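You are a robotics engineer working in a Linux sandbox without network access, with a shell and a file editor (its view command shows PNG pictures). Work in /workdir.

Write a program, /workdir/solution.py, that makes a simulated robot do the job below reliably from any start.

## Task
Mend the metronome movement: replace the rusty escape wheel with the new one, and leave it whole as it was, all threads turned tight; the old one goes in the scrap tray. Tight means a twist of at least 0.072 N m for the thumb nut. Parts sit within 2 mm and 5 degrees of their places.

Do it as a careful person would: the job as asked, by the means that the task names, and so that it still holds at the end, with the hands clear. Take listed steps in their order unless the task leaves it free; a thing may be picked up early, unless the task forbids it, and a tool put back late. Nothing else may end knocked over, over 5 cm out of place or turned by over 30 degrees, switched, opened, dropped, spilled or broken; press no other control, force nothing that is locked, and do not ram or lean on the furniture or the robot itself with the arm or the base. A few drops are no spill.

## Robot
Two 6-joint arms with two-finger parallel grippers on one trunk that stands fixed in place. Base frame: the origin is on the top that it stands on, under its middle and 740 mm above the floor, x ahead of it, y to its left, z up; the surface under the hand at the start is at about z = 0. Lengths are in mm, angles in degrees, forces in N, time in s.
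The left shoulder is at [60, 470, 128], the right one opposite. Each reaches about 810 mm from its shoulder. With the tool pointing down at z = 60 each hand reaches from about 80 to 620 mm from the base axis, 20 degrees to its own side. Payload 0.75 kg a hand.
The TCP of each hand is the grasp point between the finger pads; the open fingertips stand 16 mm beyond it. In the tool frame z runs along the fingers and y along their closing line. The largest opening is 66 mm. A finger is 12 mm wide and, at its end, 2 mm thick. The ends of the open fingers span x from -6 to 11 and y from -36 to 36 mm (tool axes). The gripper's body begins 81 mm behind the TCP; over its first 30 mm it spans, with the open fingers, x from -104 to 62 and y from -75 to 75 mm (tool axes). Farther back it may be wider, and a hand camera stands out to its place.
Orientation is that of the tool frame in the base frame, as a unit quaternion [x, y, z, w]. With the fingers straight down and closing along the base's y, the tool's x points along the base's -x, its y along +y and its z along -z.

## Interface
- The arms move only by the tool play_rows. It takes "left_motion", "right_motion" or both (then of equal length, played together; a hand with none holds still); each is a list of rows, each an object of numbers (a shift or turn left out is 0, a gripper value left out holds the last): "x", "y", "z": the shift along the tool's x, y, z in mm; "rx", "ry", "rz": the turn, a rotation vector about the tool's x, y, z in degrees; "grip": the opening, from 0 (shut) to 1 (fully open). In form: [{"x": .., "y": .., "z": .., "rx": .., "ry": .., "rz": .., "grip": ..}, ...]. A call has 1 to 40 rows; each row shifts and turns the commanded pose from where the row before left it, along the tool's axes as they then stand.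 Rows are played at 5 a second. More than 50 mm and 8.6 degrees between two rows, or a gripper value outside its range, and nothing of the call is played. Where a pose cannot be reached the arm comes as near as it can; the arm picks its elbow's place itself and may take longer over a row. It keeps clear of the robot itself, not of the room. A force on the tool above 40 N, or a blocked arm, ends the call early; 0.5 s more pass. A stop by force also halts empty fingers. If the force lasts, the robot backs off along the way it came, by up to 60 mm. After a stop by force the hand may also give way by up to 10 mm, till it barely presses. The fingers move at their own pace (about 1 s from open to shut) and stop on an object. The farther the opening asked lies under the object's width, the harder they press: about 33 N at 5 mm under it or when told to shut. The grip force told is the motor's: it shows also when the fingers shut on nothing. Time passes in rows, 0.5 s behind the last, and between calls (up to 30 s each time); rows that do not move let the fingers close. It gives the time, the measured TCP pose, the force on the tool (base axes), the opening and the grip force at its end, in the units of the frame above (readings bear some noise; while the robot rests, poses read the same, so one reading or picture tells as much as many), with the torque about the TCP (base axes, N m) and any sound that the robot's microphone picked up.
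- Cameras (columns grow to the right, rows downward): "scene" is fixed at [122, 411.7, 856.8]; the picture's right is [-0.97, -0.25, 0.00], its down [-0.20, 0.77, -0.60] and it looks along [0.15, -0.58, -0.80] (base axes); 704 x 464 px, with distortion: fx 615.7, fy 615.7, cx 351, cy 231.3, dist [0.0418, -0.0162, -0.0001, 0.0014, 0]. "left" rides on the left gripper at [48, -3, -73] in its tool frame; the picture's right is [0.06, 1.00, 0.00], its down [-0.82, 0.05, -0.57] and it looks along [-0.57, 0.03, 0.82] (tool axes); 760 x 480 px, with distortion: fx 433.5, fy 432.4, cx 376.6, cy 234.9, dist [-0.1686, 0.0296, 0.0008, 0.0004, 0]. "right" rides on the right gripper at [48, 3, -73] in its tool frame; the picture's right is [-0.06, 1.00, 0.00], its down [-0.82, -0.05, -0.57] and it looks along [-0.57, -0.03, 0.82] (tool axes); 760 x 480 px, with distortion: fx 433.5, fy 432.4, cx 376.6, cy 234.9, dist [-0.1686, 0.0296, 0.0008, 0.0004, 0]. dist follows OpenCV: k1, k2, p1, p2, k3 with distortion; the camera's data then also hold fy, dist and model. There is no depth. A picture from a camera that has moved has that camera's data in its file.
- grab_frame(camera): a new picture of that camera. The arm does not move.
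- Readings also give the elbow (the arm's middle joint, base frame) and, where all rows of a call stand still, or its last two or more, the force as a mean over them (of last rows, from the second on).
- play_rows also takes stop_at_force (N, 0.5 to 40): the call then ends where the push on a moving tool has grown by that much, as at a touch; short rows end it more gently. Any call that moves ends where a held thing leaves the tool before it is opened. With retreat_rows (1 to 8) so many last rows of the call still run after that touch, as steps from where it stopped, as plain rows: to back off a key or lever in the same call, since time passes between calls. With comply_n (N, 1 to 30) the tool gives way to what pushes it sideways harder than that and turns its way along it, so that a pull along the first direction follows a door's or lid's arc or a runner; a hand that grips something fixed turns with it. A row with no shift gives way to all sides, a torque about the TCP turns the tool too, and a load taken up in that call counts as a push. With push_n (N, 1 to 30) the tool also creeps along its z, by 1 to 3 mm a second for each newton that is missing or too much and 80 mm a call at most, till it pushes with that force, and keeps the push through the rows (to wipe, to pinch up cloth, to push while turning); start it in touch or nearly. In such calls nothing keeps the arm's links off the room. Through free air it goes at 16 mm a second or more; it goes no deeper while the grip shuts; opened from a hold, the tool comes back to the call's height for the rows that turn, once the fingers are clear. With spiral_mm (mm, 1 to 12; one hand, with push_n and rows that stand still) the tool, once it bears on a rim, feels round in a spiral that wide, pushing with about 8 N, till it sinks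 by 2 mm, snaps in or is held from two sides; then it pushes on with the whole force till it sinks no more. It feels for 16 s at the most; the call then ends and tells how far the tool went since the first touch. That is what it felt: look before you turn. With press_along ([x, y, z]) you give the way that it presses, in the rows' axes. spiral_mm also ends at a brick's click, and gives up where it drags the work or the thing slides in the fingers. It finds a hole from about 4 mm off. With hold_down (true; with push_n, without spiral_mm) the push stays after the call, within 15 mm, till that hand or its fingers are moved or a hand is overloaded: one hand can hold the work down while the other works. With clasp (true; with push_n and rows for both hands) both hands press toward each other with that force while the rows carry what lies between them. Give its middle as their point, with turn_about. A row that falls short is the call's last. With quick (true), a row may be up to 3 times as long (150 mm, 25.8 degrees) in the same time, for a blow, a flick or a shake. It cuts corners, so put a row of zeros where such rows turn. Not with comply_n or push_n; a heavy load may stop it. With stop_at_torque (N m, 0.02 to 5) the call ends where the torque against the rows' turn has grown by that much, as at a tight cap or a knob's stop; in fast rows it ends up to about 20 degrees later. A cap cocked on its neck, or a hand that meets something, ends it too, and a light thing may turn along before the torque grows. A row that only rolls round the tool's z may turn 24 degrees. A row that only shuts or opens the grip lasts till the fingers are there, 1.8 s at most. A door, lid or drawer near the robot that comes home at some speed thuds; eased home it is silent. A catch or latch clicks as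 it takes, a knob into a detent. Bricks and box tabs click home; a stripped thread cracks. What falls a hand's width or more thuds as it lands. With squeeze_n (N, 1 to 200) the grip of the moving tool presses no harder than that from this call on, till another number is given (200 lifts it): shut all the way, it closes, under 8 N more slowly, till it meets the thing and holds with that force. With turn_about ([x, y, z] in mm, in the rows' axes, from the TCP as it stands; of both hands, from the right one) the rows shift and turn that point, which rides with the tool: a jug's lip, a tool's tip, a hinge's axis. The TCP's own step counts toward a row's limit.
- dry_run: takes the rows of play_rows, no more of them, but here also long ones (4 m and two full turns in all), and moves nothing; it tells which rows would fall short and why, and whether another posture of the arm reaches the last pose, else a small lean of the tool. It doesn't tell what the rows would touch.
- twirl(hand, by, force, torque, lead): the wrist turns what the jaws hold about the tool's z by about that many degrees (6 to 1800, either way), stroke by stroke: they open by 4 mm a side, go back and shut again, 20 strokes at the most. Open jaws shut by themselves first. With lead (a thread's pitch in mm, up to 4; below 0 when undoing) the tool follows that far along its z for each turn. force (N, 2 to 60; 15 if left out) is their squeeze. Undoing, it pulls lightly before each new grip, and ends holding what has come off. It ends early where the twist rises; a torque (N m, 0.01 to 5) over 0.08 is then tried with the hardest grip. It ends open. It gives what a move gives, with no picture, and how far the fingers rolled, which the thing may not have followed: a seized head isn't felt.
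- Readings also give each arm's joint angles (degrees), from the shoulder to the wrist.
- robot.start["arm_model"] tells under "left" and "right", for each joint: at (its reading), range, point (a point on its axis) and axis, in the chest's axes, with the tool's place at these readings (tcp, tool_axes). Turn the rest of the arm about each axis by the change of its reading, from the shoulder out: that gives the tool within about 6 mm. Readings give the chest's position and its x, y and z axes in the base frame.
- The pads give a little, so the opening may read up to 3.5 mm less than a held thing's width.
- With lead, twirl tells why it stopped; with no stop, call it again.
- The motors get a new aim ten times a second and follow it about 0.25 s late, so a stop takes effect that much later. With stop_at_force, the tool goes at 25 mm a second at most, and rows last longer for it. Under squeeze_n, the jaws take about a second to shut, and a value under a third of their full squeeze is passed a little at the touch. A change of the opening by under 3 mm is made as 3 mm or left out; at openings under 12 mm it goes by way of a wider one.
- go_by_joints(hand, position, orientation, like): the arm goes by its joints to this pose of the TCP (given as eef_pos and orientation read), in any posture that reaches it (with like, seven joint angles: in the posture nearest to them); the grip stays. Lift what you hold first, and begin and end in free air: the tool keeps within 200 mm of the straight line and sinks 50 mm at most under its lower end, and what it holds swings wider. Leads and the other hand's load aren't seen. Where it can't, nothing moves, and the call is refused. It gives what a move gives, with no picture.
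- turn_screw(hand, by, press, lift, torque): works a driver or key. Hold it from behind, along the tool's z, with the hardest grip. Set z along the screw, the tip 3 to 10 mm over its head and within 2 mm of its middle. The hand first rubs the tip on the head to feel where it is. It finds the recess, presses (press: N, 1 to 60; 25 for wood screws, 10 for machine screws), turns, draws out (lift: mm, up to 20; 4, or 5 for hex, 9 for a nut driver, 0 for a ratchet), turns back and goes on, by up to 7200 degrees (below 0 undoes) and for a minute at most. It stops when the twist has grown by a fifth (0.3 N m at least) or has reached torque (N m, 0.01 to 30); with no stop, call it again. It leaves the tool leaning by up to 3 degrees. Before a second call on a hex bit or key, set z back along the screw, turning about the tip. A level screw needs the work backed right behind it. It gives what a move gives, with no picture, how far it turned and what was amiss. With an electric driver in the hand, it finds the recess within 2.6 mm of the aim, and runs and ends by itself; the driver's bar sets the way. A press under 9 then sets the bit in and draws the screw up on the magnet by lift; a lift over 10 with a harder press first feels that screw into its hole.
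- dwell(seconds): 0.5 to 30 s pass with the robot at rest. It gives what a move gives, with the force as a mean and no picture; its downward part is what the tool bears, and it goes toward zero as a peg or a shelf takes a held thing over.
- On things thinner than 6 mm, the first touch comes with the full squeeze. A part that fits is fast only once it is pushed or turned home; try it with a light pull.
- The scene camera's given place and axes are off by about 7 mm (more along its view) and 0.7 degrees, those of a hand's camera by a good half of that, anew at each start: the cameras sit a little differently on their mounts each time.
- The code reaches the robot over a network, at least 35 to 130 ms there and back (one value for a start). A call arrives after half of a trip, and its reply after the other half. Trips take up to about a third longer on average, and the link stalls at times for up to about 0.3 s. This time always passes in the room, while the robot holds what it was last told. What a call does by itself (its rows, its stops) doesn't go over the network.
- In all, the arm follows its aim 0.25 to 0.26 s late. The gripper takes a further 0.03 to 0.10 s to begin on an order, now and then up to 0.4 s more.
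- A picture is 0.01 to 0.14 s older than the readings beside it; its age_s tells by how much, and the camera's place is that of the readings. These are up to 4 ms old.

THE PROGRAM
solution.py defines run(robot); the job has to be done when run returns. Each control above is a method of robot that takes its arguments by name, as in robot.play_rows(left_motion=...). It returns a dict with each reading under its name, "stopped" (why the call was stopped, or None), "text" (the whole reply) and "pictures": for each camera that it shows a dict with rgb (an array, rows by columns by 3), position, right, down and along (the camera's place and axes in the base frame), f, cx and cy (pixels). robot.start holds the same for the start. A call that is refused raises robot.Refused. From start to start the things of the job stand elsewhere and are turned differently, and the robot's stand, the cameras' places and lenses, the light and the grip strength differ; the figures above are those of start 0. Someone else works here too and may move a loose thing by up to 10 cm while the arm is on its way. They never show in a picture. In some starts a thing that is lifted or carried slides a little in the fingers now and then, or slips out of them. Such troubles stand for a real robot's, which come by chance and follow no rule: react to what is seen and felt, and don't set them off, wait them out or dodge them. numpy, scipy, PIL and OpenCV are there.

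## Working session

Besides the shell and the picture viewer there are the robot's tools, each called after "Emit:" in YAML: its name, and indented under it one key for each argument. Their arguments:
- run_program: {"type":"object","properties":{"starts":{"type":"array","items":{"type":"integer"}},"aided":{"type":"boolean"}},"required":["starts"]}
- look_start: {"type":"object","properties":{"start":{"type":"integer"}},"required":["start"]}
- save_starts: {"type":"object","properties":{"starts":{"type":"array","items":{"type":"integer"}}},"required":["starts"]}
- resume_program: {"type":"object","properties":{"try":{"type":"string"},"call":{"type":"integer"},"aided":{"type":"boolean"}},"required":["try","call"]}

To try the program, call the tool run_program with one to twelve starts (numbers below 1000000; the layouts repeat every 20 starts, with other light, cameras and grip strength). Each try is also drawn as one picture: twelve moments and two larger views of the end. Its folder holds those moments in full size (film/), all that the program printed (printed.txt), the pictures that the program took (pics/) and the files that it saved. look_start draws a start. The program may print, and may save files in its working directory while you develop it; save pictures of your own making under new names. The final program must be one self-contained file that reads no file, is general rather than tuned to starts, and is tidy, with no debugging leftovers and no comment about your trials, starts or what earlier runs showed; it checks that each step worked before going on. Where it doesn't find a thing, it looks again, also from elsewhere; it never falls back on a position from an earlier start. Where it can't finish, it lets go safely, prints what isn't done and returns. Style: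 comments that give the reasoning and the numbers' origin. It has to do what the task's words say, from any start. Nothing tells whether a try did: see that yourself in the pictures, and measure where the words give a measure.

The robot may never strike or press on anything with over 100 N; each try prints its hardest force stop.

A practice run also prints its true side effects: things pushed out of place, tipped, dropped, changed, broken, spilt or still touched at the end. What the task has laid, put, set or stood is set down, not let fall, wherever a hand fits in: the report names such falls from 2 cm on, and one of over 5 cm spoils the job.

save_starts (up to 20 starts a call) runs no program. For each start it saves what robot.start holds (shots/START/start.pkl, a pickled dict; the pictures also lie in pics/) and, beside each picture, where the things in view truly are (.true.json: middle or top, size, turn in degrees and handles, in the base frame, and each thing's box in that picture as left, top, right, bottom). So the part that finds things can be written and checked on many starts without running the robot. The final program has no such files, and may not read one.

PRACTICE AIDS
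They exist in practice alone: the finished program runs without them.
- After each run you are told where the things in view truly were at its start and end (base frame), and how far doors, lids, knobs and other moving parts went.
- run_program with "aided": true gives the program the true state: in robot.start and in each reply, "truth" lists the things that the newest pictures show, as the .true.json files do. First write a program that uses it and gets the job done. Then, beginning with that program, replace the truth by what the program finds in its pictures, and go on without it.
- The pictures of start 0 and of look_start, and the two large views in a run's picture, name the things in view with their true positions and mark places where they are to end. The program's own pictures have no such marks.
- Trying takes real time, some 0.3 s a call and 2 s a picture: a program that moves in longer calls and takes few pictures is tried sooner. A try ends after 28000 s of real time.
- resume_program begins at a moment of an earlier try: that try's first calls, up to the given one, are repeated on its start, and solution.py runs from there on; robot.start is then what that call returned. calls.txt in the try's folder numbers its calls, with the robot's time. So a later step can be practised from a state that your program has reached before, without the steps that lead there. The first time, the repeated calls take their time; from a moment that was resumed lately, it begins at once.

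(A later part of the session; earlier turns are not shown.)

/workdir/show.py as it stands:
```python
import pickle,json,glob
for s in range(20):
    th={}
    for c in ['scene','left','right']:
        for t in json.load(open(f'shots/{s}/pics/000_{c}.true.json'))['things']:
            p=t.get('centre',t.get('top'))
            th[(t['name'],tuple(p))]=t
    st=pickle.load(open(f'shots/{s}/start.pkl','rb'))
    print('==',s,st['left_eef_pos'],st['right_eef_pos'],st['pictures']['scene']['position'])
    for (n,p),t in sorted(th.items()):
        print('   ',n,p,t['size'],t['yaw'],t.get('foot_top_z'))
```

View /workdir/pics/m0.png

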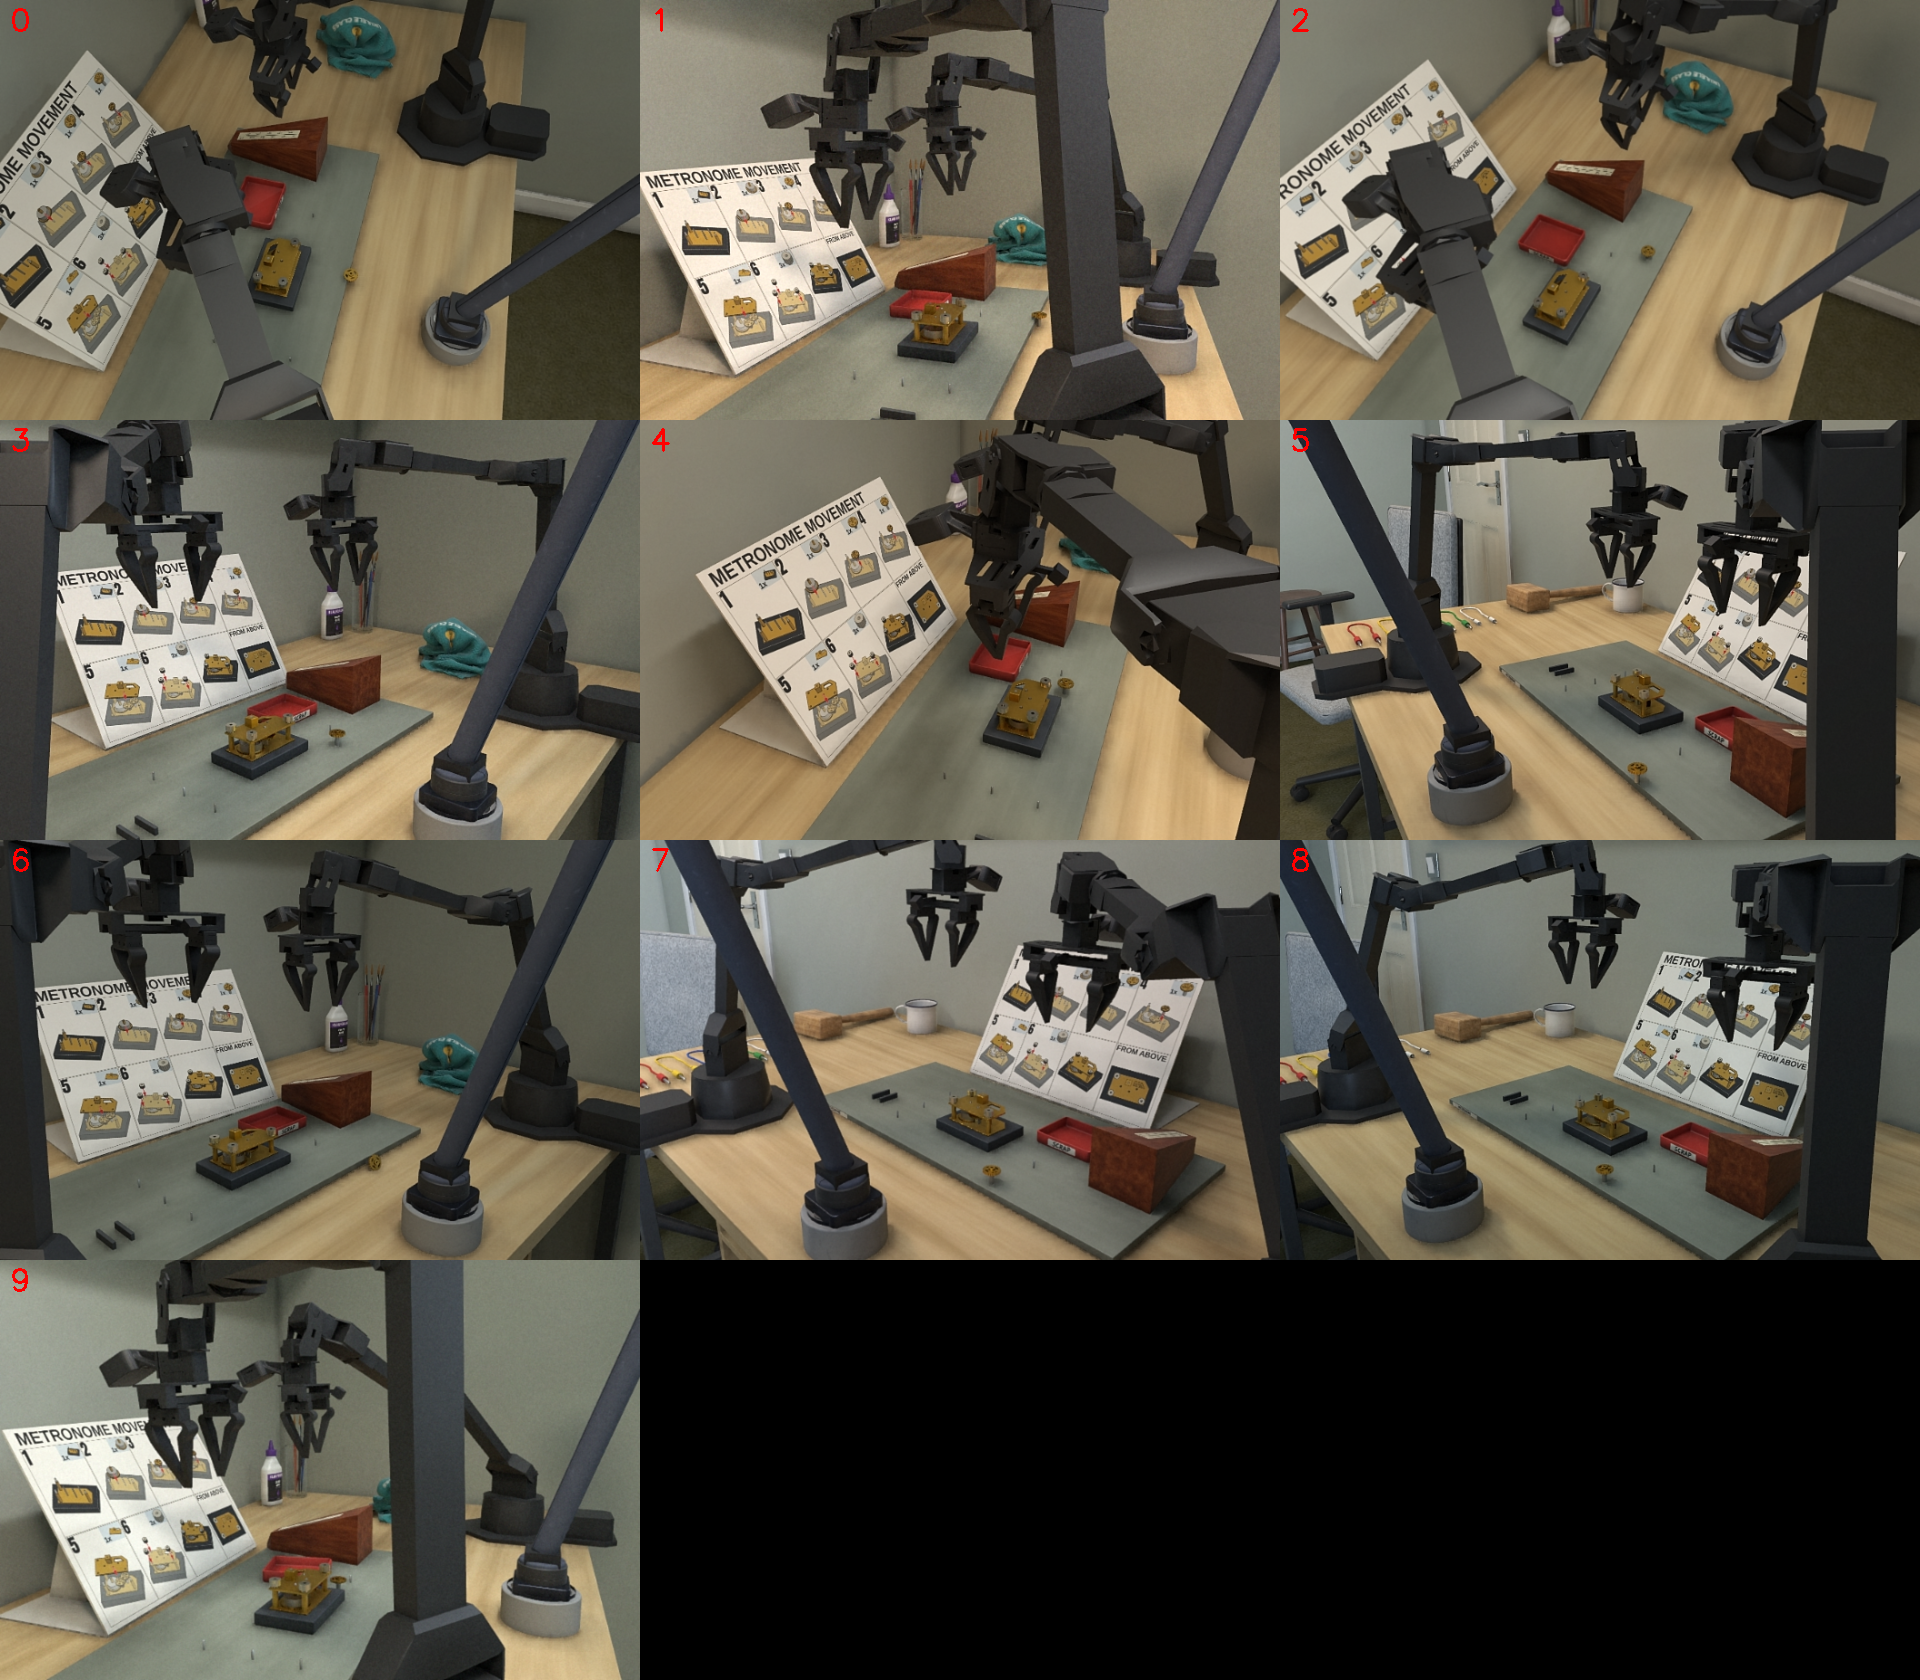

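View /workdir/pics/m1.png

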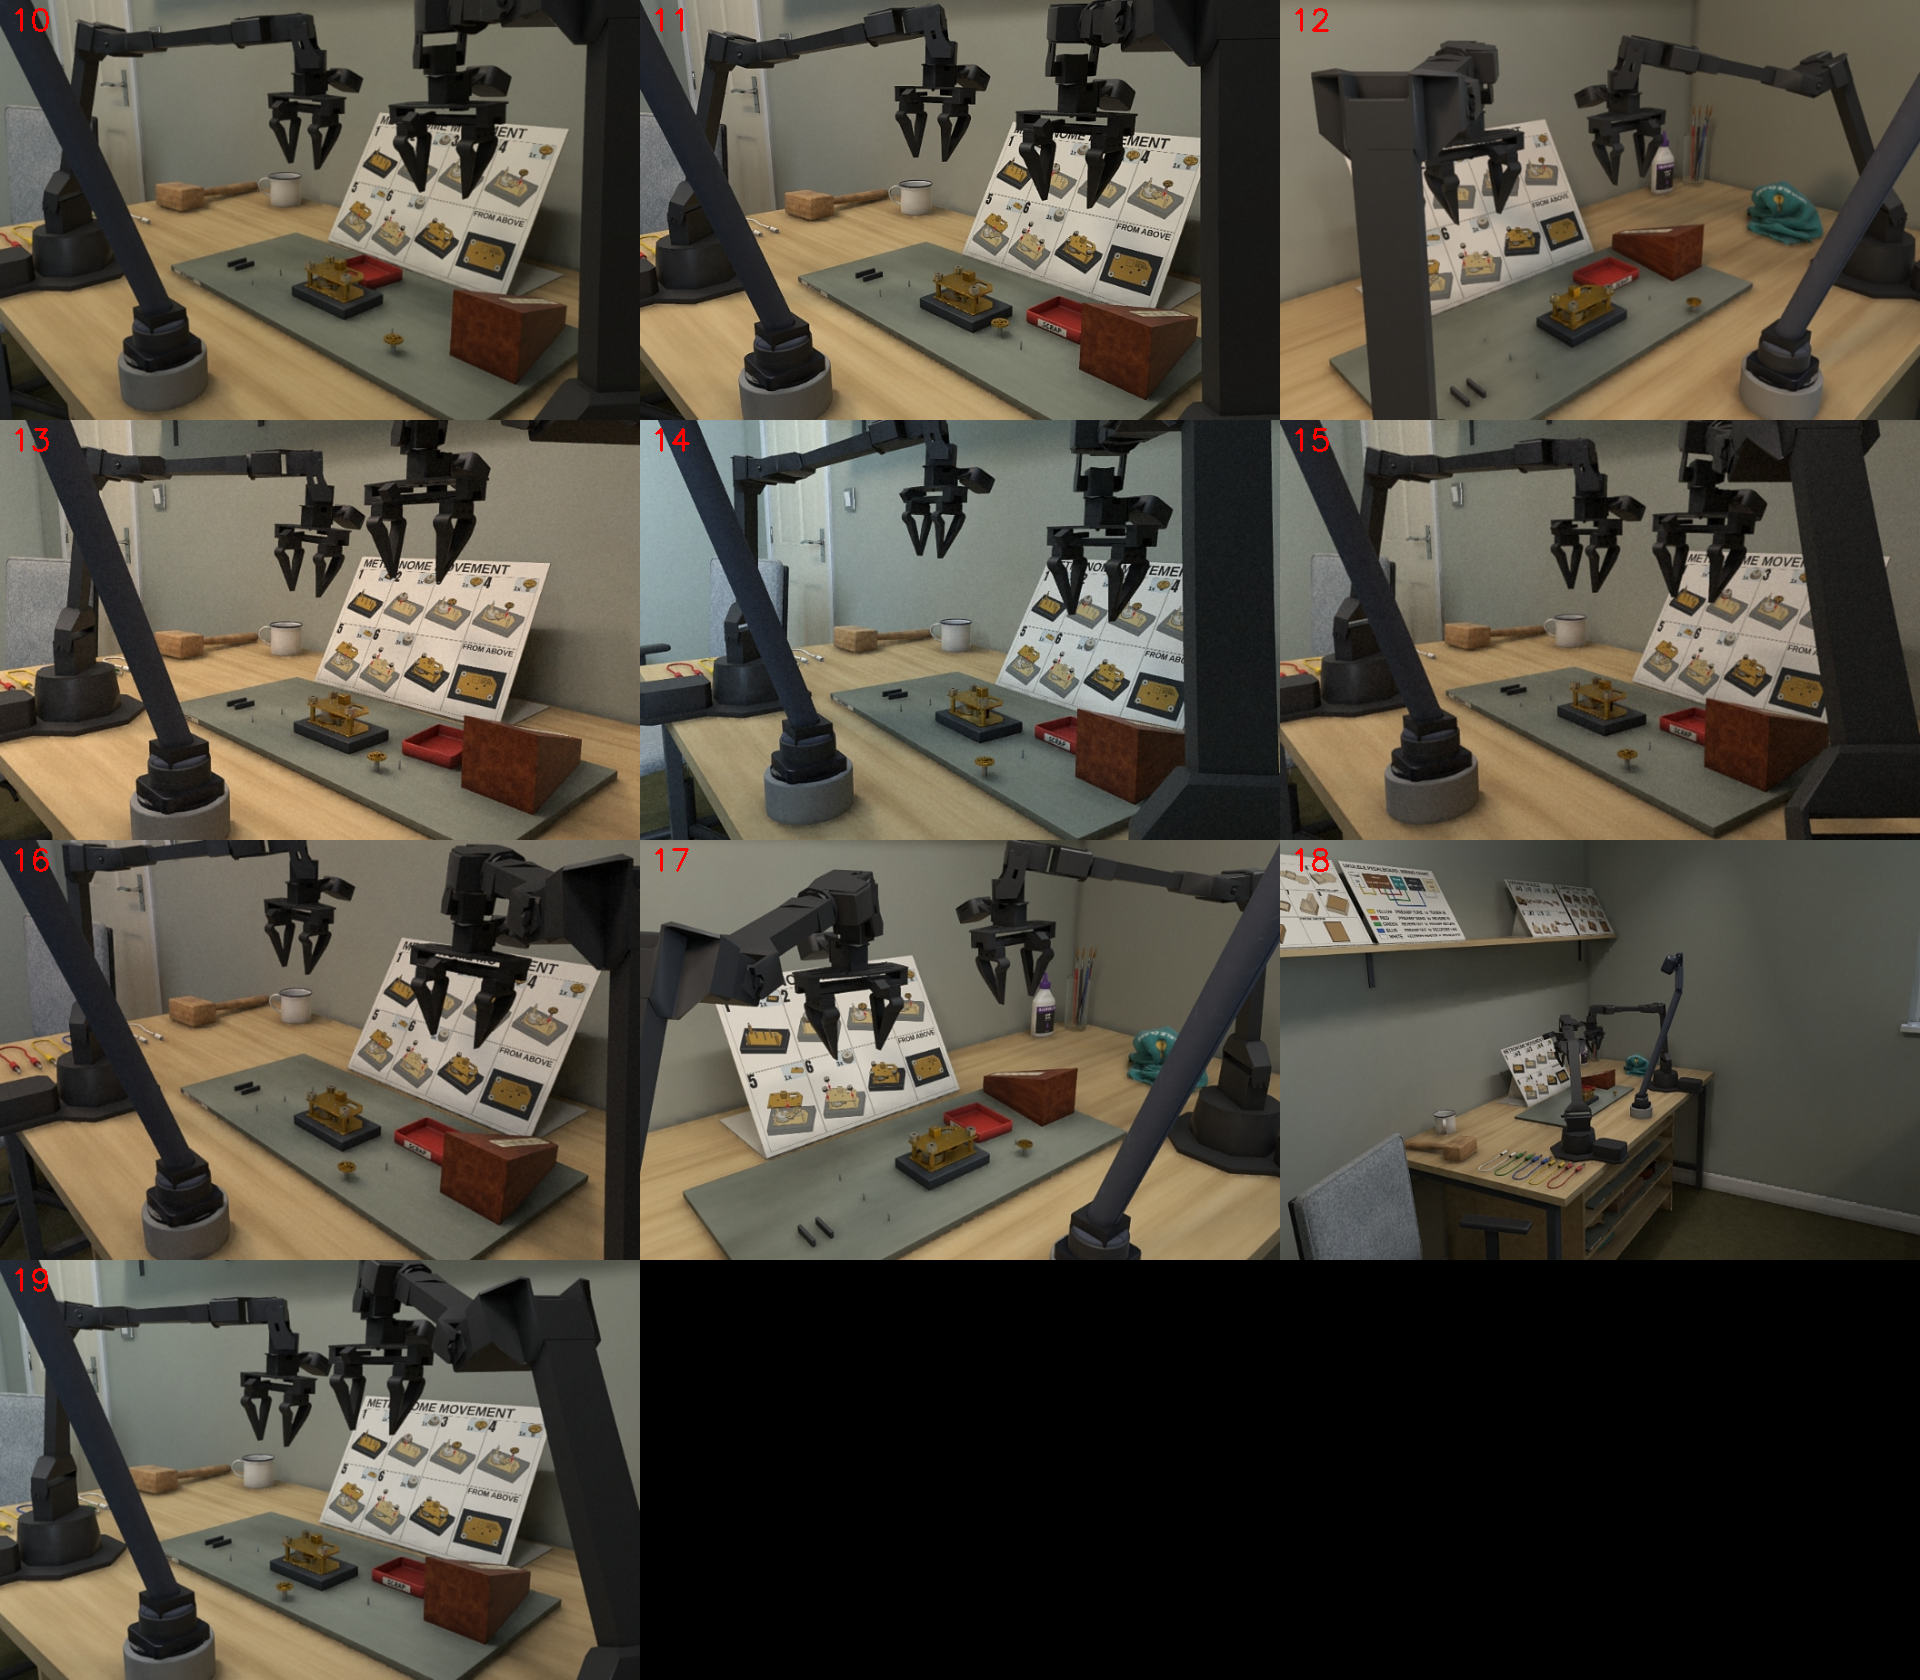

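```bash
cd /workdir; python3 show.py | grep -E "==|new wheel|movement frame|tray.*100" | awk '{$1=$1};1' | paste - - - - | sed 's/\[120.0, 84.0, 56.0\]//; s/\[23.0, 22.0, 24.0\]//; s/\[100.0, 80.0, 20.0\]//; s/\.0//g'; python3 show.py | awk '{print $1,$2}' | sort | uniq -c | grep -v ==
```

```text
== 0 [346.6, 64.6, 226.4] [339.7, -241.9, 228.9] [122. 411.7 856.8]	movement frame (300, -30, 41)  -90 [13, 69]	new wheel (181, -59, 12)  -10 [0, 24]	scrap tray (380, -165, 23)  -90 [13, 33]
== 1 [361.1, 209, 228.1] [336.6, -106, 227.3] [ 49.2 808.9 325.6]	movement frame (300, 70, 41)  -90 [13, 69]	new wheel (180, -83, 12)  123 [0, 24]	scrap tray (380, -65, 23)  -90 [13, 33]
== 2 [348.6, 230.8, 253.4] [266.3, -110.4, 286.2] [ 25.6 498.2 819.5]	movement frame (300, 70, 41)  -90 [13, 69]	new wheel (215, -92, 25)  103 [13, 37]	scrap tray (385, -43, 23)  -179 [13, 33]
== 3 [330.3, 125.3, 271.5] [301.1, -183.5, 256.3] [-237.4 547.5 389.7]	movement frame (300, 20, 41)  -90 [13, 69]	new wheel (237, -83, 25)  -103 [13, 37]	scrap tray (380, -115, 23)  -90 [13, 33]
== 4 [311.8, 166.3, 228.2] [345.9, -67.3, 226.6] [150.4 694.2 582.9]	movement frame (300, 70, 41)  -90 [13, 69]	new wheel (260, -23, 25)  -144 [13, 37]	scrap tray (380, -65, 23)  -90 [13, 33]
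== 5 [317.1, 154.8, 227.9] [335.1, -110, 227.1] [-170.2 -606.3 424.3]	movement frame (300, 70, 41)  -90 [13, 69]	new wheel (187, -89, 25)  -33 [13, 37]	scrap tray (380, -65, 23)  -90 [13, 33]
== 6 [300.6, 186.5, 300] [277.4, -79.4, 262.9] [-309. 574.2 416.8]	movement frame (300, 70, 41)  -90 [13, 69]	new wheel (173, -85, 8)  -16 [-8, 24]	scrap tray (380, -65, 23)  -90 [13, 33]
== 7 [310.5, 168.7, 295.5] [346.7, -65.8, 226.8] [-286.3 -509.4 429.4]	movement frame (300, 70, 41)  -90 [13, 69]	new wheel (201, -51, 25)  117 [13, 37]	scrap tray (380, -65, 23)  -90 [13, 33]
== 8 [334.1, 112.4, 266.1] [365.3, -201, 228.1] [-280. -598.3 438. ]	movement frame (300, 20, 41)  -90 [13, 69]	new wheel (203, -86, 25)  -29 [13, 37]	scrap tray (380, -115, 23)  -90 [13, 33]
== 9 [367.1, 251.4, 228.4] [351.6, -33.8, 226.2] [ -2.9 793.1 326.7]	movement frame (300, 120, 41)  -90 [13, 69]	new wheel (279, 31, 25)  66 [13, 37]	scrap tray (364, -12, 23)  12 [13, 33]
== 10 [328.2, 128.3, 227.5] [314.1, -158.3, 227.6] [-254.8 -560.8 380.3]	movement frame (300, 20, 41)  -90 [13, 69]	new wheel (241, -146, 25)  -86 [13, 37]	scrap tray (405, 55, 23)  -96 [13, 33]
== 11 [329.9, 124.5, 250.3] [321.8, -144.3, 228] [-229.5 -549.3 383.8]	movement frame (300, 20, 41)  -90 [13, 69]	new wheel (283, -69, 25)  100 [13, 37]	scrap tray (380, -115, 23)  -90 [13, 33]
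== 12 [363.1, 205.9, 228.1] [343.5, -80.1, 226.6] [-267.3 600.4 488.1]	movement frame (300, 70, 41)  -90 [13, 69]	new wheel (198, -85, 25)  -1 [13, 37]	scrap tray (380, -65, 23)  -90 [13, 33]
== 13 [358.5, 213.9, 228.1] [274.9, -85.8, 277.5] [-261.7 -501.2 306.5]	movement frame (300, 70, 41)  -90 [13, 69]	new wheel (249, -49, 25)  103 [13, 37]	scrap tray (367, -69, 23)  -174 [13, 33]
== 14 [296.3, 193.6, 293.6] [325, -136.2, 227.9] [-218.1 -616.1 312.5]	movement frame (300, 70, 41)  -90 [13, 69]	new wheel (198, -80, 25)  -76 [13, 37]	scrap tray (380, -65, 23)  -90 [13, 33]
== 15 [323.1, 141.6, 228.1] [345.1, -73.6, 226.6] [-235.7 -594.7 307.4]	movement frame (300, 70, 41)  -90 [13, 69]	new wheel (211, -92, 25)  -39 [13, 37]	scrap tray (380, -65, 23)  -90 [13, 33]
== 16 [346.7, 233.7, 260.2] [329.4, -124.2, 227.6] [-238.4 -531.9 442. ]	movement frame (300, 70, 41)  -90 [13, 69]	new wheel (216, -46, 25)  60 [13, 37]	scrap tray (380, -65, 23)  -90 [13, 33]
== 17 [341.6, 85.9, 227] [304.5, -177.3, 268.5] [-284.1 446.1 460.5]	movement frame (300, -30, 41)  -90 [13, 69]	new wheel (243, -151, 25)  -89 [13, 37]	scrap tray (362, -159, 23)  177 [13, 33]
== 18 [344.7, 72.3, 226.6] [351.2, -224.7, 228.5] [-918.6 2207.2 851.5]	movement frame (300, -30, 41)  -90 [13, 69]	scrap tray (380, -165, 23)  -90 [13, 33]	== 19 [310.5, 168.1, 228.1] [282.3, -58.4, 273.4] [-292.6 -526.5 370.4]
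movement frame (300, 70, 41)  -90 [13, 69]	new wheel (205, 33, 25)  127 [13, 37]	scrap tray (380, -65, 23)  -90 [13, 33]	
     15 centre wheel
     20 front plate
     20 metronome case
     20 metronome leaflet
     20 metronome workboard
     20 movement frame
     19 new wheel
     20 rusty escape
     40 scrap tray
     20 spring barrel
     58 thumb nut
```

```bash
cd /workdir; cat > base.py <<'E'
import numpy as np, cv2, pickle, time
from scipy.spatial.transform import Rotation as Rot
np.set_printoptions(precision=2,suppress=True,linewidth=200)
DOWN=np.diag([-1.,1.,-1.])
def Rz(a): return Rot.from_euler('z',a,degrees=True).as_matrix()
def RV(v): return Rot.from_rotvec(v,degrees=True).as_matrix()
def rv(R): return Rot.from_matrix(R).as_rotvec(degrees=True)
class Arm:
    def __init__(s,robot,side):
        s.r=robot; s.side=side; s.take(robot.start); s.cp=s.p.copy(); s.cR=s.R.copy()
    def take(s,o):
        s.o=o; h=s.side
        s.p=np.array(o[h+'_eef_pos'],float); s.R=Rot.from_quat(o[h+'_orientation']).as_matrix()
        s.F=np.array(o[h+'_contact_force']); s.T=np.array(o[h+'_ft_torque']); s.w=o[h+'_grip_width']; s.q=np.array(o[h+'_joint angles'])
    def rows(s,p,R,step=30,ast=8,n=None):
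        d=p-s.cp; w=rv(s.cR.T@R)
        n=n or int(max(1,np.ceil(np.linalg.norm(d)/step),np.ceil(np.linalg.norm(w)/ast)))
        rows=[];Rc=s.cR
        for i in range(n):
            t=Rc.T@d/n
            rows.append(dict(x=t[0],y=t[1],z=t[2],rx=w[0]/n,ry=w[1]/n,rz=w[2]/n)); Rc=Rc@RV(w/n)
        return [{k:float(v) for k,v in r.items()} for r in rows]
    def play(s,rows,**k):
        o=s.r.play_rows(**{s.side+'_motion':rows},**k); s.take(o); return o
    def go(s,p,R=None,step=30,grip=None,hold=1,**k):
        p=np.array(p,float); R=s.cR if R is None else R
        rows=s.rows(p,R,step)+[{'x':0.} for _ in range(hold)]
        if grip is not None: rows[0]['grip']=grip
        o=s.play(rows,**k); s.cp=p; s.cR=R
        print(f"{s.side} t={o['t']} cmd {p} err {s.p-p} rot {rv(s.R@R.T)} F {s.F} T {s.T} w {s.w} q {s.q} {o['stopped']}")
        return o
    def snap(s,name):
        o=s.r.grab_frame(camera=s.side); s.take(o)
        pickle.dump(o,open(name+'.pkl','wb')); return o
E
cat base.py > solution.py; cat >> solution.py <<'E'
def run(robot):
    L=Arm(robot,'left'); R=Arm(robot,'right')
    print(robot.start.get('truth'))
    o=L.go(L.p,hold=2); print(o['text']); print(o['pictures'].keys())
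    L.go(L.cp,hold=2)
    L.go(L.cp,hold=2)
    R.go([300,-300,250],DOWN)
    o=L.go([300,-30,140],DOWN); o=L.snap('a0'); print(o['text'])
    L.go([300,-30,110],DOWN); L.snap('a1')
    L.go([300,-30,110],DOWN,grip=0.3); L.snap('a2')
    L.go([300,-30,110],DOWN,grip=0.0,hold=4); L.snap('a3')
    L.go([300,-30,110],Rz(90)@DOWN,grip=1); L.snap('a4')
    L.go([300,-30,110],Rz(-90)@DOWN,grip=1); L.snap('a5')
    L.go([300,120,110],DOWN,grip=1); L.snap('a6')
    L.go([280,200,110],DOWN,grip=1); L.snap('a7')
    L.go([181,-59,110],DOWN,grip=1); L.go([181,-59,55],DOWN,grip=1); L.snap('a8')
    L.go([181,-59,140],DOWN,grip=1)
    L.go([400,0,180],RV([0,-35,0])@DOWN,grip=1); L.snap('a9')
E
```

```text
(no output)
```

Emit:
run_program:
  starts: [0]
  aided: true

```text
start 0: the program crashed; ended at 7 s after 6 calls; force stops 0; side effects: none; picture: runs/002_start0/film.png
truly, at the start (base frame, mm): spring barrel middle [300.0, -10.0, 45.0], turned -90.0 degrees; new wheel middle [181.0, -59.0, 12.0], turned -10.0 degrees; front plate middle [300.0, -30.0, 66.0], turned -90.0 degrees; thumb nut middle [279.0, 8.0, 66.0], turned -90.0 degrees; thumb nut middle [321.0, 8.0, 66.0], turned -90.0 degrees; thumb nut middle [281.0, -69.0, 66.0], turned -90.0 degrees; rusty escape wheel middle [304.0, -49.0, 45.0], turned -90.0 degrees; scrap tray top [380.0, -165.0, 17.0], turned -90.0 degrees; metronome case middle [387.0, -292.0, 58.0], turned 0.0 degrees; scrap tray middle [380.0, -165.0, 23.0], turned -90.0 degrees; movement frame middle [300.0, -30.0, 41.0], turned -90.0 degrees; metronome workboard middle [335.0, -30.0, 13.0], turned -90.0 degrees; metronome leaflet middle [613.0, -16.0, 133.0], turned -89.0 degrees
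truly, at the end (base frame, mm): new wheel middle [181.0, -59.0, 12.0], turned -10.0 degrees; front plate middle [300.0, -30.0, 66.0], turned -90.0 degrees; thumb nut middle [279.0, 8.0, 66.0], turned -90.0 degrees; thumb nut middle [321.0, 8.0, 66.0], turned -90.0 degrees; thumb nut middle [281.0, -69.0, 66.0], turned -90.0 degrees; rusty escape wheel middle [304.0, -49.0, 45.0], turned -90.0 degrees; scrap tray top [380.0, -165.0, 17.0], turned -90.0 degrees; movement frame middle [300.0, -30.0, 41.0], turned -90.0 degrees; metronome workboard middle [335.0, -30.0, 13.0], turned -90.0 degrees; scrap tray middle [380.0, -165.0, 23.0], turned -90.0 degrees; metronome case middle [387.0, -292.0, 58.0], turned 0.0 degrees; metronome leaflet middle [613.0, -16.0, 133.0], turned -89.0 degrees; teal t-shirt middle [308.0, -681.0, 32.0], its own corners (two of the hem, then the upper outer ends) [[229.0, -685.0, 1.0], [301.0, -677.0, 1.0], [357.0, -779.0, 1.0], [253.0, -604.0, 1.0]], the middle of its top edge [392.0, -703.0, 5.0], 20% lying open
tilt': 0, 'foot_top_z': [0.0, 265.0]}]
left t=1.2 cmd [346.6  64.6 226.4] err [-0.1  0.5  0.6] rot [0.11 0.11 0.  ] F [-7.7 11.8 -6.6] T [-0.23 -0.09 -0.02] w 65.9 q [ 54.7  32.1   0.   43.1   0.  106.   54.4] None
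t: 1.2
left_eef_pos: [346.5, 65.1, 227.0]
left_orientation: [0.003, 1.0, 0.009, -0.006]
left_contact_force: [-7.7, 11.8, -6.6]
left_mean force: [-7.1, 10.49, -6.78]
left_ft_torque: [-0.23, -0.09, -0.02]
left_grip_width: 65.9
left_grip_force: 0.0
left_joint angles: [54.7, 32.1, 0.0, 43.1, 0.0, 106.0, 54.4]
left_elbow: [181.0, 299.1, 349.8]
right_eef_pos: [339.8, -241.9, 228.9]
right_orientation: [-0.002, 1.0, -0.003, -0.006]
right_contact_force: [0.6, -0.1, 0.5]
right_mean force: [-0.28, 0.44, 0.28]
right_ft_torque: [-0.07, 0.03, 0.0]
right_grip_width: 65.9
right_grip_force: 0.1
right_joint angles: [39.1, 0.8, 0.0, 88.9, 0.3, 91.1, 38.8]
right_elbow: [109.0, -430.0, 426.9]
left joints allow a turn about the tool's z of: [230.0, -120.0]
chest position: [-0.1, -0.1, 128.0]
chest axes: [[1.0, 0.0, 0.0], [0.0, 1.0, 0.0], [0.0, 0.0, 1.0]]
dict_keys([])
left t=2.3 cmd [346.6  64.6 226.4] err [-0.1  0.4  0.8] rot [0.11 0.11 0.  ] F [-8.1 11.4 -7.4] T [-0.22 -0.08 -0.04] w 65.9 q [ 54.7  32.1   0.   43.1   0.  106.   54.4] None
left t=3.5 cmd [346.6  64.6 226.4] err [0.  0.3 0.9] rot [ 0.11 -0.   -0.  ] F [-6.9 10.4 -6. ] T [-0.2  -0.08 -0.06] w 65.9 q [ 54.7  32.1   0.   43.    0.  106.   54.4] None
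right t=4.8 cmd [ 300. -300.  250.] err [ 0.6  2.  -2.7] rot [ 0.11  0.23 -0.11] F [5.6 5.2 2.6] T [0.03 0.02 0.02] w 65.9 q [ 35.4 -11.9   0.   99.4   0.3  92.7  35.4] None
left t=6.6 cmd [300. -30. 140.] err [-0.9 -0.1  2.8] rot [ 0.23  0.   -0.23] F [-9.1 19.2 -5.2] T [-0.22 -0.12 -0.02] w 65.9 q [ 64.5  46.8   0.   33.1  -0.1 100.2  64.2] None
Traceback (most recent call last):
  File "solution.py", line 42, in run
    o=L.go([300,-30,140],DOWN); o=L.snap('a0'); print(o['text'])
                                  ~~~~~~^^^^^^
  File "solution.py", line 33, in snap
    o=s.r.grab_frame(camera=s.side); s.take(o)
                                     ~~~~~~^^^
  File "solution.py", line 13, in take
    s.p=np.array(o[h+'_eef_pos'],float); s.R=Rot.from_quat(o[h+'_orientation']).as_matrix()
                 ~^^^^^^^^^^^^^^
KeyError: 'left_eef_pos'
```

```bash
cd /workdir; ls -R runs; cat runs/002_start0/calls.txt | cut -c1-300; sed -i "s/o=s.r.grab_frame(camera=s.side); s.take(o)/o=s.r.grab_frame(camera=s.side); o['arm']=s.o/" base.py solution.py; sed -i "s/print(robot.start.get('truth'))/pass/" solution.py
```

```text
runs:
002_start0

runs/002_start0:
calls.txt
film
film.png
pics
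printed.txt
solution.py

runs/002_start0/film:
00_0s.png
01_0s.png
02_0s.png
03_7s.png
04_7s.png
05_7s.png
06_7s.png
07_7s.png
08_7s.png
09_7s.png
10_7s.png
11_7s.png

runs/002_start0/pics:
000_left.json
000_left.png
000_right.json
000_right.png
000_scene.json
000_scene.png
007_left.json
007_left.png
1 1.2 s play_rows
2 2.3 s play_rows
3 3.5 s play_rows
4 4.8 s play_rows
5 6.6 s play_rows
6 6.6 s grab_frame
```

Emit:
run_program:
  starts: [0]
  aided: true

```text
start 0: the program ran to its end; ended at 32 s after 26 calls; force stops 0; side effects: none; picture: runs/003_start0/film.png
truly, at the start (base frame, mm): spring barrel middle [300.0, -10.0, 45.0], turned -90.0 degrees; new wheel middle [181.0, -59.0, 12.0], turned -10.0 degrees; front plate middle [300.0, -30.0, 66.0], turned -90.0 degrees; thumb nut middle [279.0, 8.0, 66.0], turned -90.0 degrees; thumb nut middle [321.0, 8.0, 66.0], turned -90.0 degrees; thumb nut middle [281.0, -69.0, 66.0], turned -90.0 degrees; rusty escape wheel middle [304.0, -49.0, 45.0], turned -90.0 degrees; scrap tray top [380.0, -165.0, 17.0], turned -90.0 degrees; metronome case middle [387.0, -292.0, 58.0], turned 0.0 degrees; scrap tray middle [380.0, -165.0, 23.0], turned -90.0 degrees; movement frame middle [300.0, -30.0, 41.0], turned -90.0 degrees; metronome workboard middle [335.0, -30.0, 13.0], turned -90.0 degrees; metronome leaflet middle [613.0, -16.0, 133.0], turned -89.0 degrees
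truly, at the end (base frame, mm): new wheel middle [181.0, -59.0, 12.0], turned -10.0 degrees; front plate middle [300.0, -30.0, 66.0], turned -90.0 degrees; thumb nut middle [321.0, 8.0, 66.0], turned -90.0 degrees; scrap tray top [380.0, -165.0, 17.0], turned -90.0 degrees; metronome workboard middle [335.0, -30.0, 13.0], turned -90.0 degrees; movement frame middle [300.0, -30.0, 41.0], turned -90.0 degrees; metronome case middle [387.0, -292.0, 58.0], turned 0.0 degrees; metronome leaflet middle [613.0, -16.0, 133.0], turned -89.0 degrees; scrap tray middle [380.0, -165.0, 23.0], turned -90.0 degrees; teal t-shirt middle [308.0, -681.0, 32.0], its own corners (two of the hem, then the upper outer ends) [[229.0, -685.0, 1.0], [301.0, -677.0, 1.0], [357.0, -779.0, 1.0], [253.0, -604.0, 1.0]], the middle of its top edge [392.0, -703.0, 5.0], 20% lying open
2 -0.08 -0.04] w 65.9 q [ 54.7  32.1   0.   43.1   0.  106.   54.4] None
left t=3.5 cmd [346.6  64.6 226.4] err [0.  0.3 0.9] rot [ 0.11 -0.   -0.  ] F [-6.9 10.4 -6. ] T [-0.2  -0.08 -0.06] w 65.9 q [ 54.7  32.1   0.   43.    0.  106.   54.4] None
right t=4.8 cmd [ 300. -300.  250.] err [ 0.6  2.  -2.7] rot [ 0.11  0.23 -0.11] F [5.6 5.2 2.6] T [0.03 0.02 0.02] w 65.9 q [ 35.4 -11.9   0.   99.4   0.3  92.7  35.4] None
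left t=6.6 cmd [300. -30. 140.] err [-0.9 -0.1  2.8] rot [ 0.23  0.   -0.23] F [-9.1 19.2 -5.2] T [-0.22 -0.12 -0.02] w 65.9 q [ 64.5  46.8   0.   33.1  -0.1 100.2  64.2] None
taken
left t=7.6 cmd [300. -30. 110.] err [ 0.1 -2.1  1.5] rot [ 0.34  0.   -0.11] F [  5.4 -11.8   3.6] T [0.21 0.12 0.01] w 65.9 q [64.5 46.3  0.  40.  -0.1 93.9 64.3] None
left t=9.2 cmd [300. -30. 110.] err [-0.2 -1.4 -3.5] rot [ 0.46  0.   -0.11] F [ 4.  -6.7 -0.1] T [-0.01  0.07 -0.01] w 19.7 q [64.5 46.3  0.  41.1 -0.2 93.1 64.3] None
left t=11.2 cmd [300. -30. 110.] err [-0.8 -0.6 -4.7] rot [ 0.69  0.23 -0.11] F [-2.1  4.8 -3.9] T [-0.24 -0.05  0.  ] w 0.0 q [64.5 46.2  0.  41.3 -0.1 93.2 64.3] None
left t=14.4 cmd [300. -30. 110.] err [-0.7 -0.2 -8.3] rot [ 0.89  0.24 -0.16] F [ 2.2 -4.9 -0.5] T [-0.04  0.05 -0.04] w 65.9 q [ 64.5  46.1   0.   42.3  -0.1  92.5 154.2] None
left t=19.9 cmd [300. -30. 110.] err [-0.7 -0.4 -7.5] rot [ 0.65  0.16 -0.  ] F [ 2.  -3.9 -2.5] T [-0.15 -0.16  0.  ] w 65.9 q [ 64.5  46.    0.   42.3  -0.1  92.4 -25.6] None
left t=23.1 cmd [300. 120. 110.] err [-0.2 -0.8 -4.7] rot [ 0.46  0.   -0.34] F [  8.  -10.2   0. ] T [ 0.27  0.07 -0.05] w 65.9 q [55.7 16.3  0.  91.9 -0.2 72.2 55.3] None
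left t=24.5 cmd [280. 200. 110.] err [ 1.  -1.4 -0.9] rot [ 0.11 -0.11 -0.23] F [ 5.1 -7.7  0.3] T [ 0.23  0.09 -0.02] w 65.9 q [ 50.9   2.7   0.  110.1  -0.1  67.3  50.7] None
left t=27.3 cmd [181. -59. 110.] err [-0.2  2.4  1.8] rot [-0.11 -0.34 -0.11] F [-4.  17.4 -4.4] T [-0.25  0.01 -0.05] w 65.9 q [77.2 40.4  0.  50.8 -0.3 88.6 77. ] None
left t=28.5 cmd [181. -59.  55.] err [ 1.  -0.9  6.7] rot [-0.57 -0.57 -0.11] F [ 0.5 -3.3  3.6] T [0.22 0.15 0.  ] w 65.9 q [77.2 42.1  0.  57.3 -0.3 79.9 77.1] None
left t=29.9 cmd [181. -59. 140.] err [ -0.3   2.7 -15.1] rot [1.49 0.   0.  ] F [-0.4  0.9 -6. ] T [-0.25 -0.02 -0.03] w 65.9 q [77.2 42.1  0.  45.2 -0.3 94.2 77.1] None
left t=32.2 cmd [400.   0. 180.] err [  1.1  -0.5 -10.3] rot [0.98 0.56 0.31] F [  9.7 -18.9   3. ] T [0.12 0.18 0.13] w 65.9 q [ 64.3  36.4   0.   53.5 -32.   76.8  67.9] None
```

```bash
cd /workdir; ls runs/003_start0 runs/003_start0/pics; cat > mont.py <<'E'
import sys,cv2,numpy as np
def mont(files,out,cols=2,scale=1,crop=None):
    ims=[]
    for f in files:
        i=cv2.imread(f) if isinstance(f,str) else f
        if crop: i=i[crop[1]:crop[3],crop[0]:crop[2]]
        i=cv2.resize(i,None,fx=scale,fy=scale,interpolation=cv2.INTER_CUBIC if scale>1 else cv2.INTER_AREA)
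        if isinstance(f,str): cv2.putText(i,f.split('/')[-1],(5,18),0,.6,(0,255,255),1)
        ims.append(i)
    h=max(i.shape[0] for i in ims);w=max(i.shape[1] for i in ims)
    ims=[cv2.copyMakeBorder(i,0,h-i.shape[0],0,w-i.shape[1],0) for i in ims]
    while len(ims)%cols: ims.append(ims[0]*0)
    cv2.imwrite(out,np.vstack([np.hstack(ims[r:r+cols]) for r in range(0,len(ims),cols)]))
if __name__=='__main__':
    a=sys.argv; crop=[int(x) for x in a[4].split(',')] if a[4]!='-' else None
    mont(a[5:],a[1],int(a[2]),float(a[3]),crop)
E
python3 mont.py pics/a.png 2 1 - $(ls runs/003_start0/pics/0[0-9][0-9]_left.png | tail -10 | head -6); python3 mont.py pics/b.png 2 1 - $(ls runs/003_start0/pics/0[0-9][0-9]_left.png | tail -4)
```

```text
runs/003_start0:
a0.pkl
a1.pkl
a2.pkl
a3.pkl
a4.pkl
a5.pkl
a6.pkl
a7.pkl
a8.pkl
a9.pkl
calls.txt
film
film.png
pics
printed.txt
solution.py

runs/003_start0/pics:
000_left.json
000_left.png
000_right.json
000_right.png
000_scene.json
000_scene.png
007_left.json
007_left.png
009_left.json
009_left.png
011_left.json
011_left.png
013_left.json
013_left.png
016_left.json
016_left.png
019_left.json
019_left.png
021_left.json
021_left.png
023_left.json
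023_left.png
027_left.json
027_left.png
030_left.json
030_left.png
```

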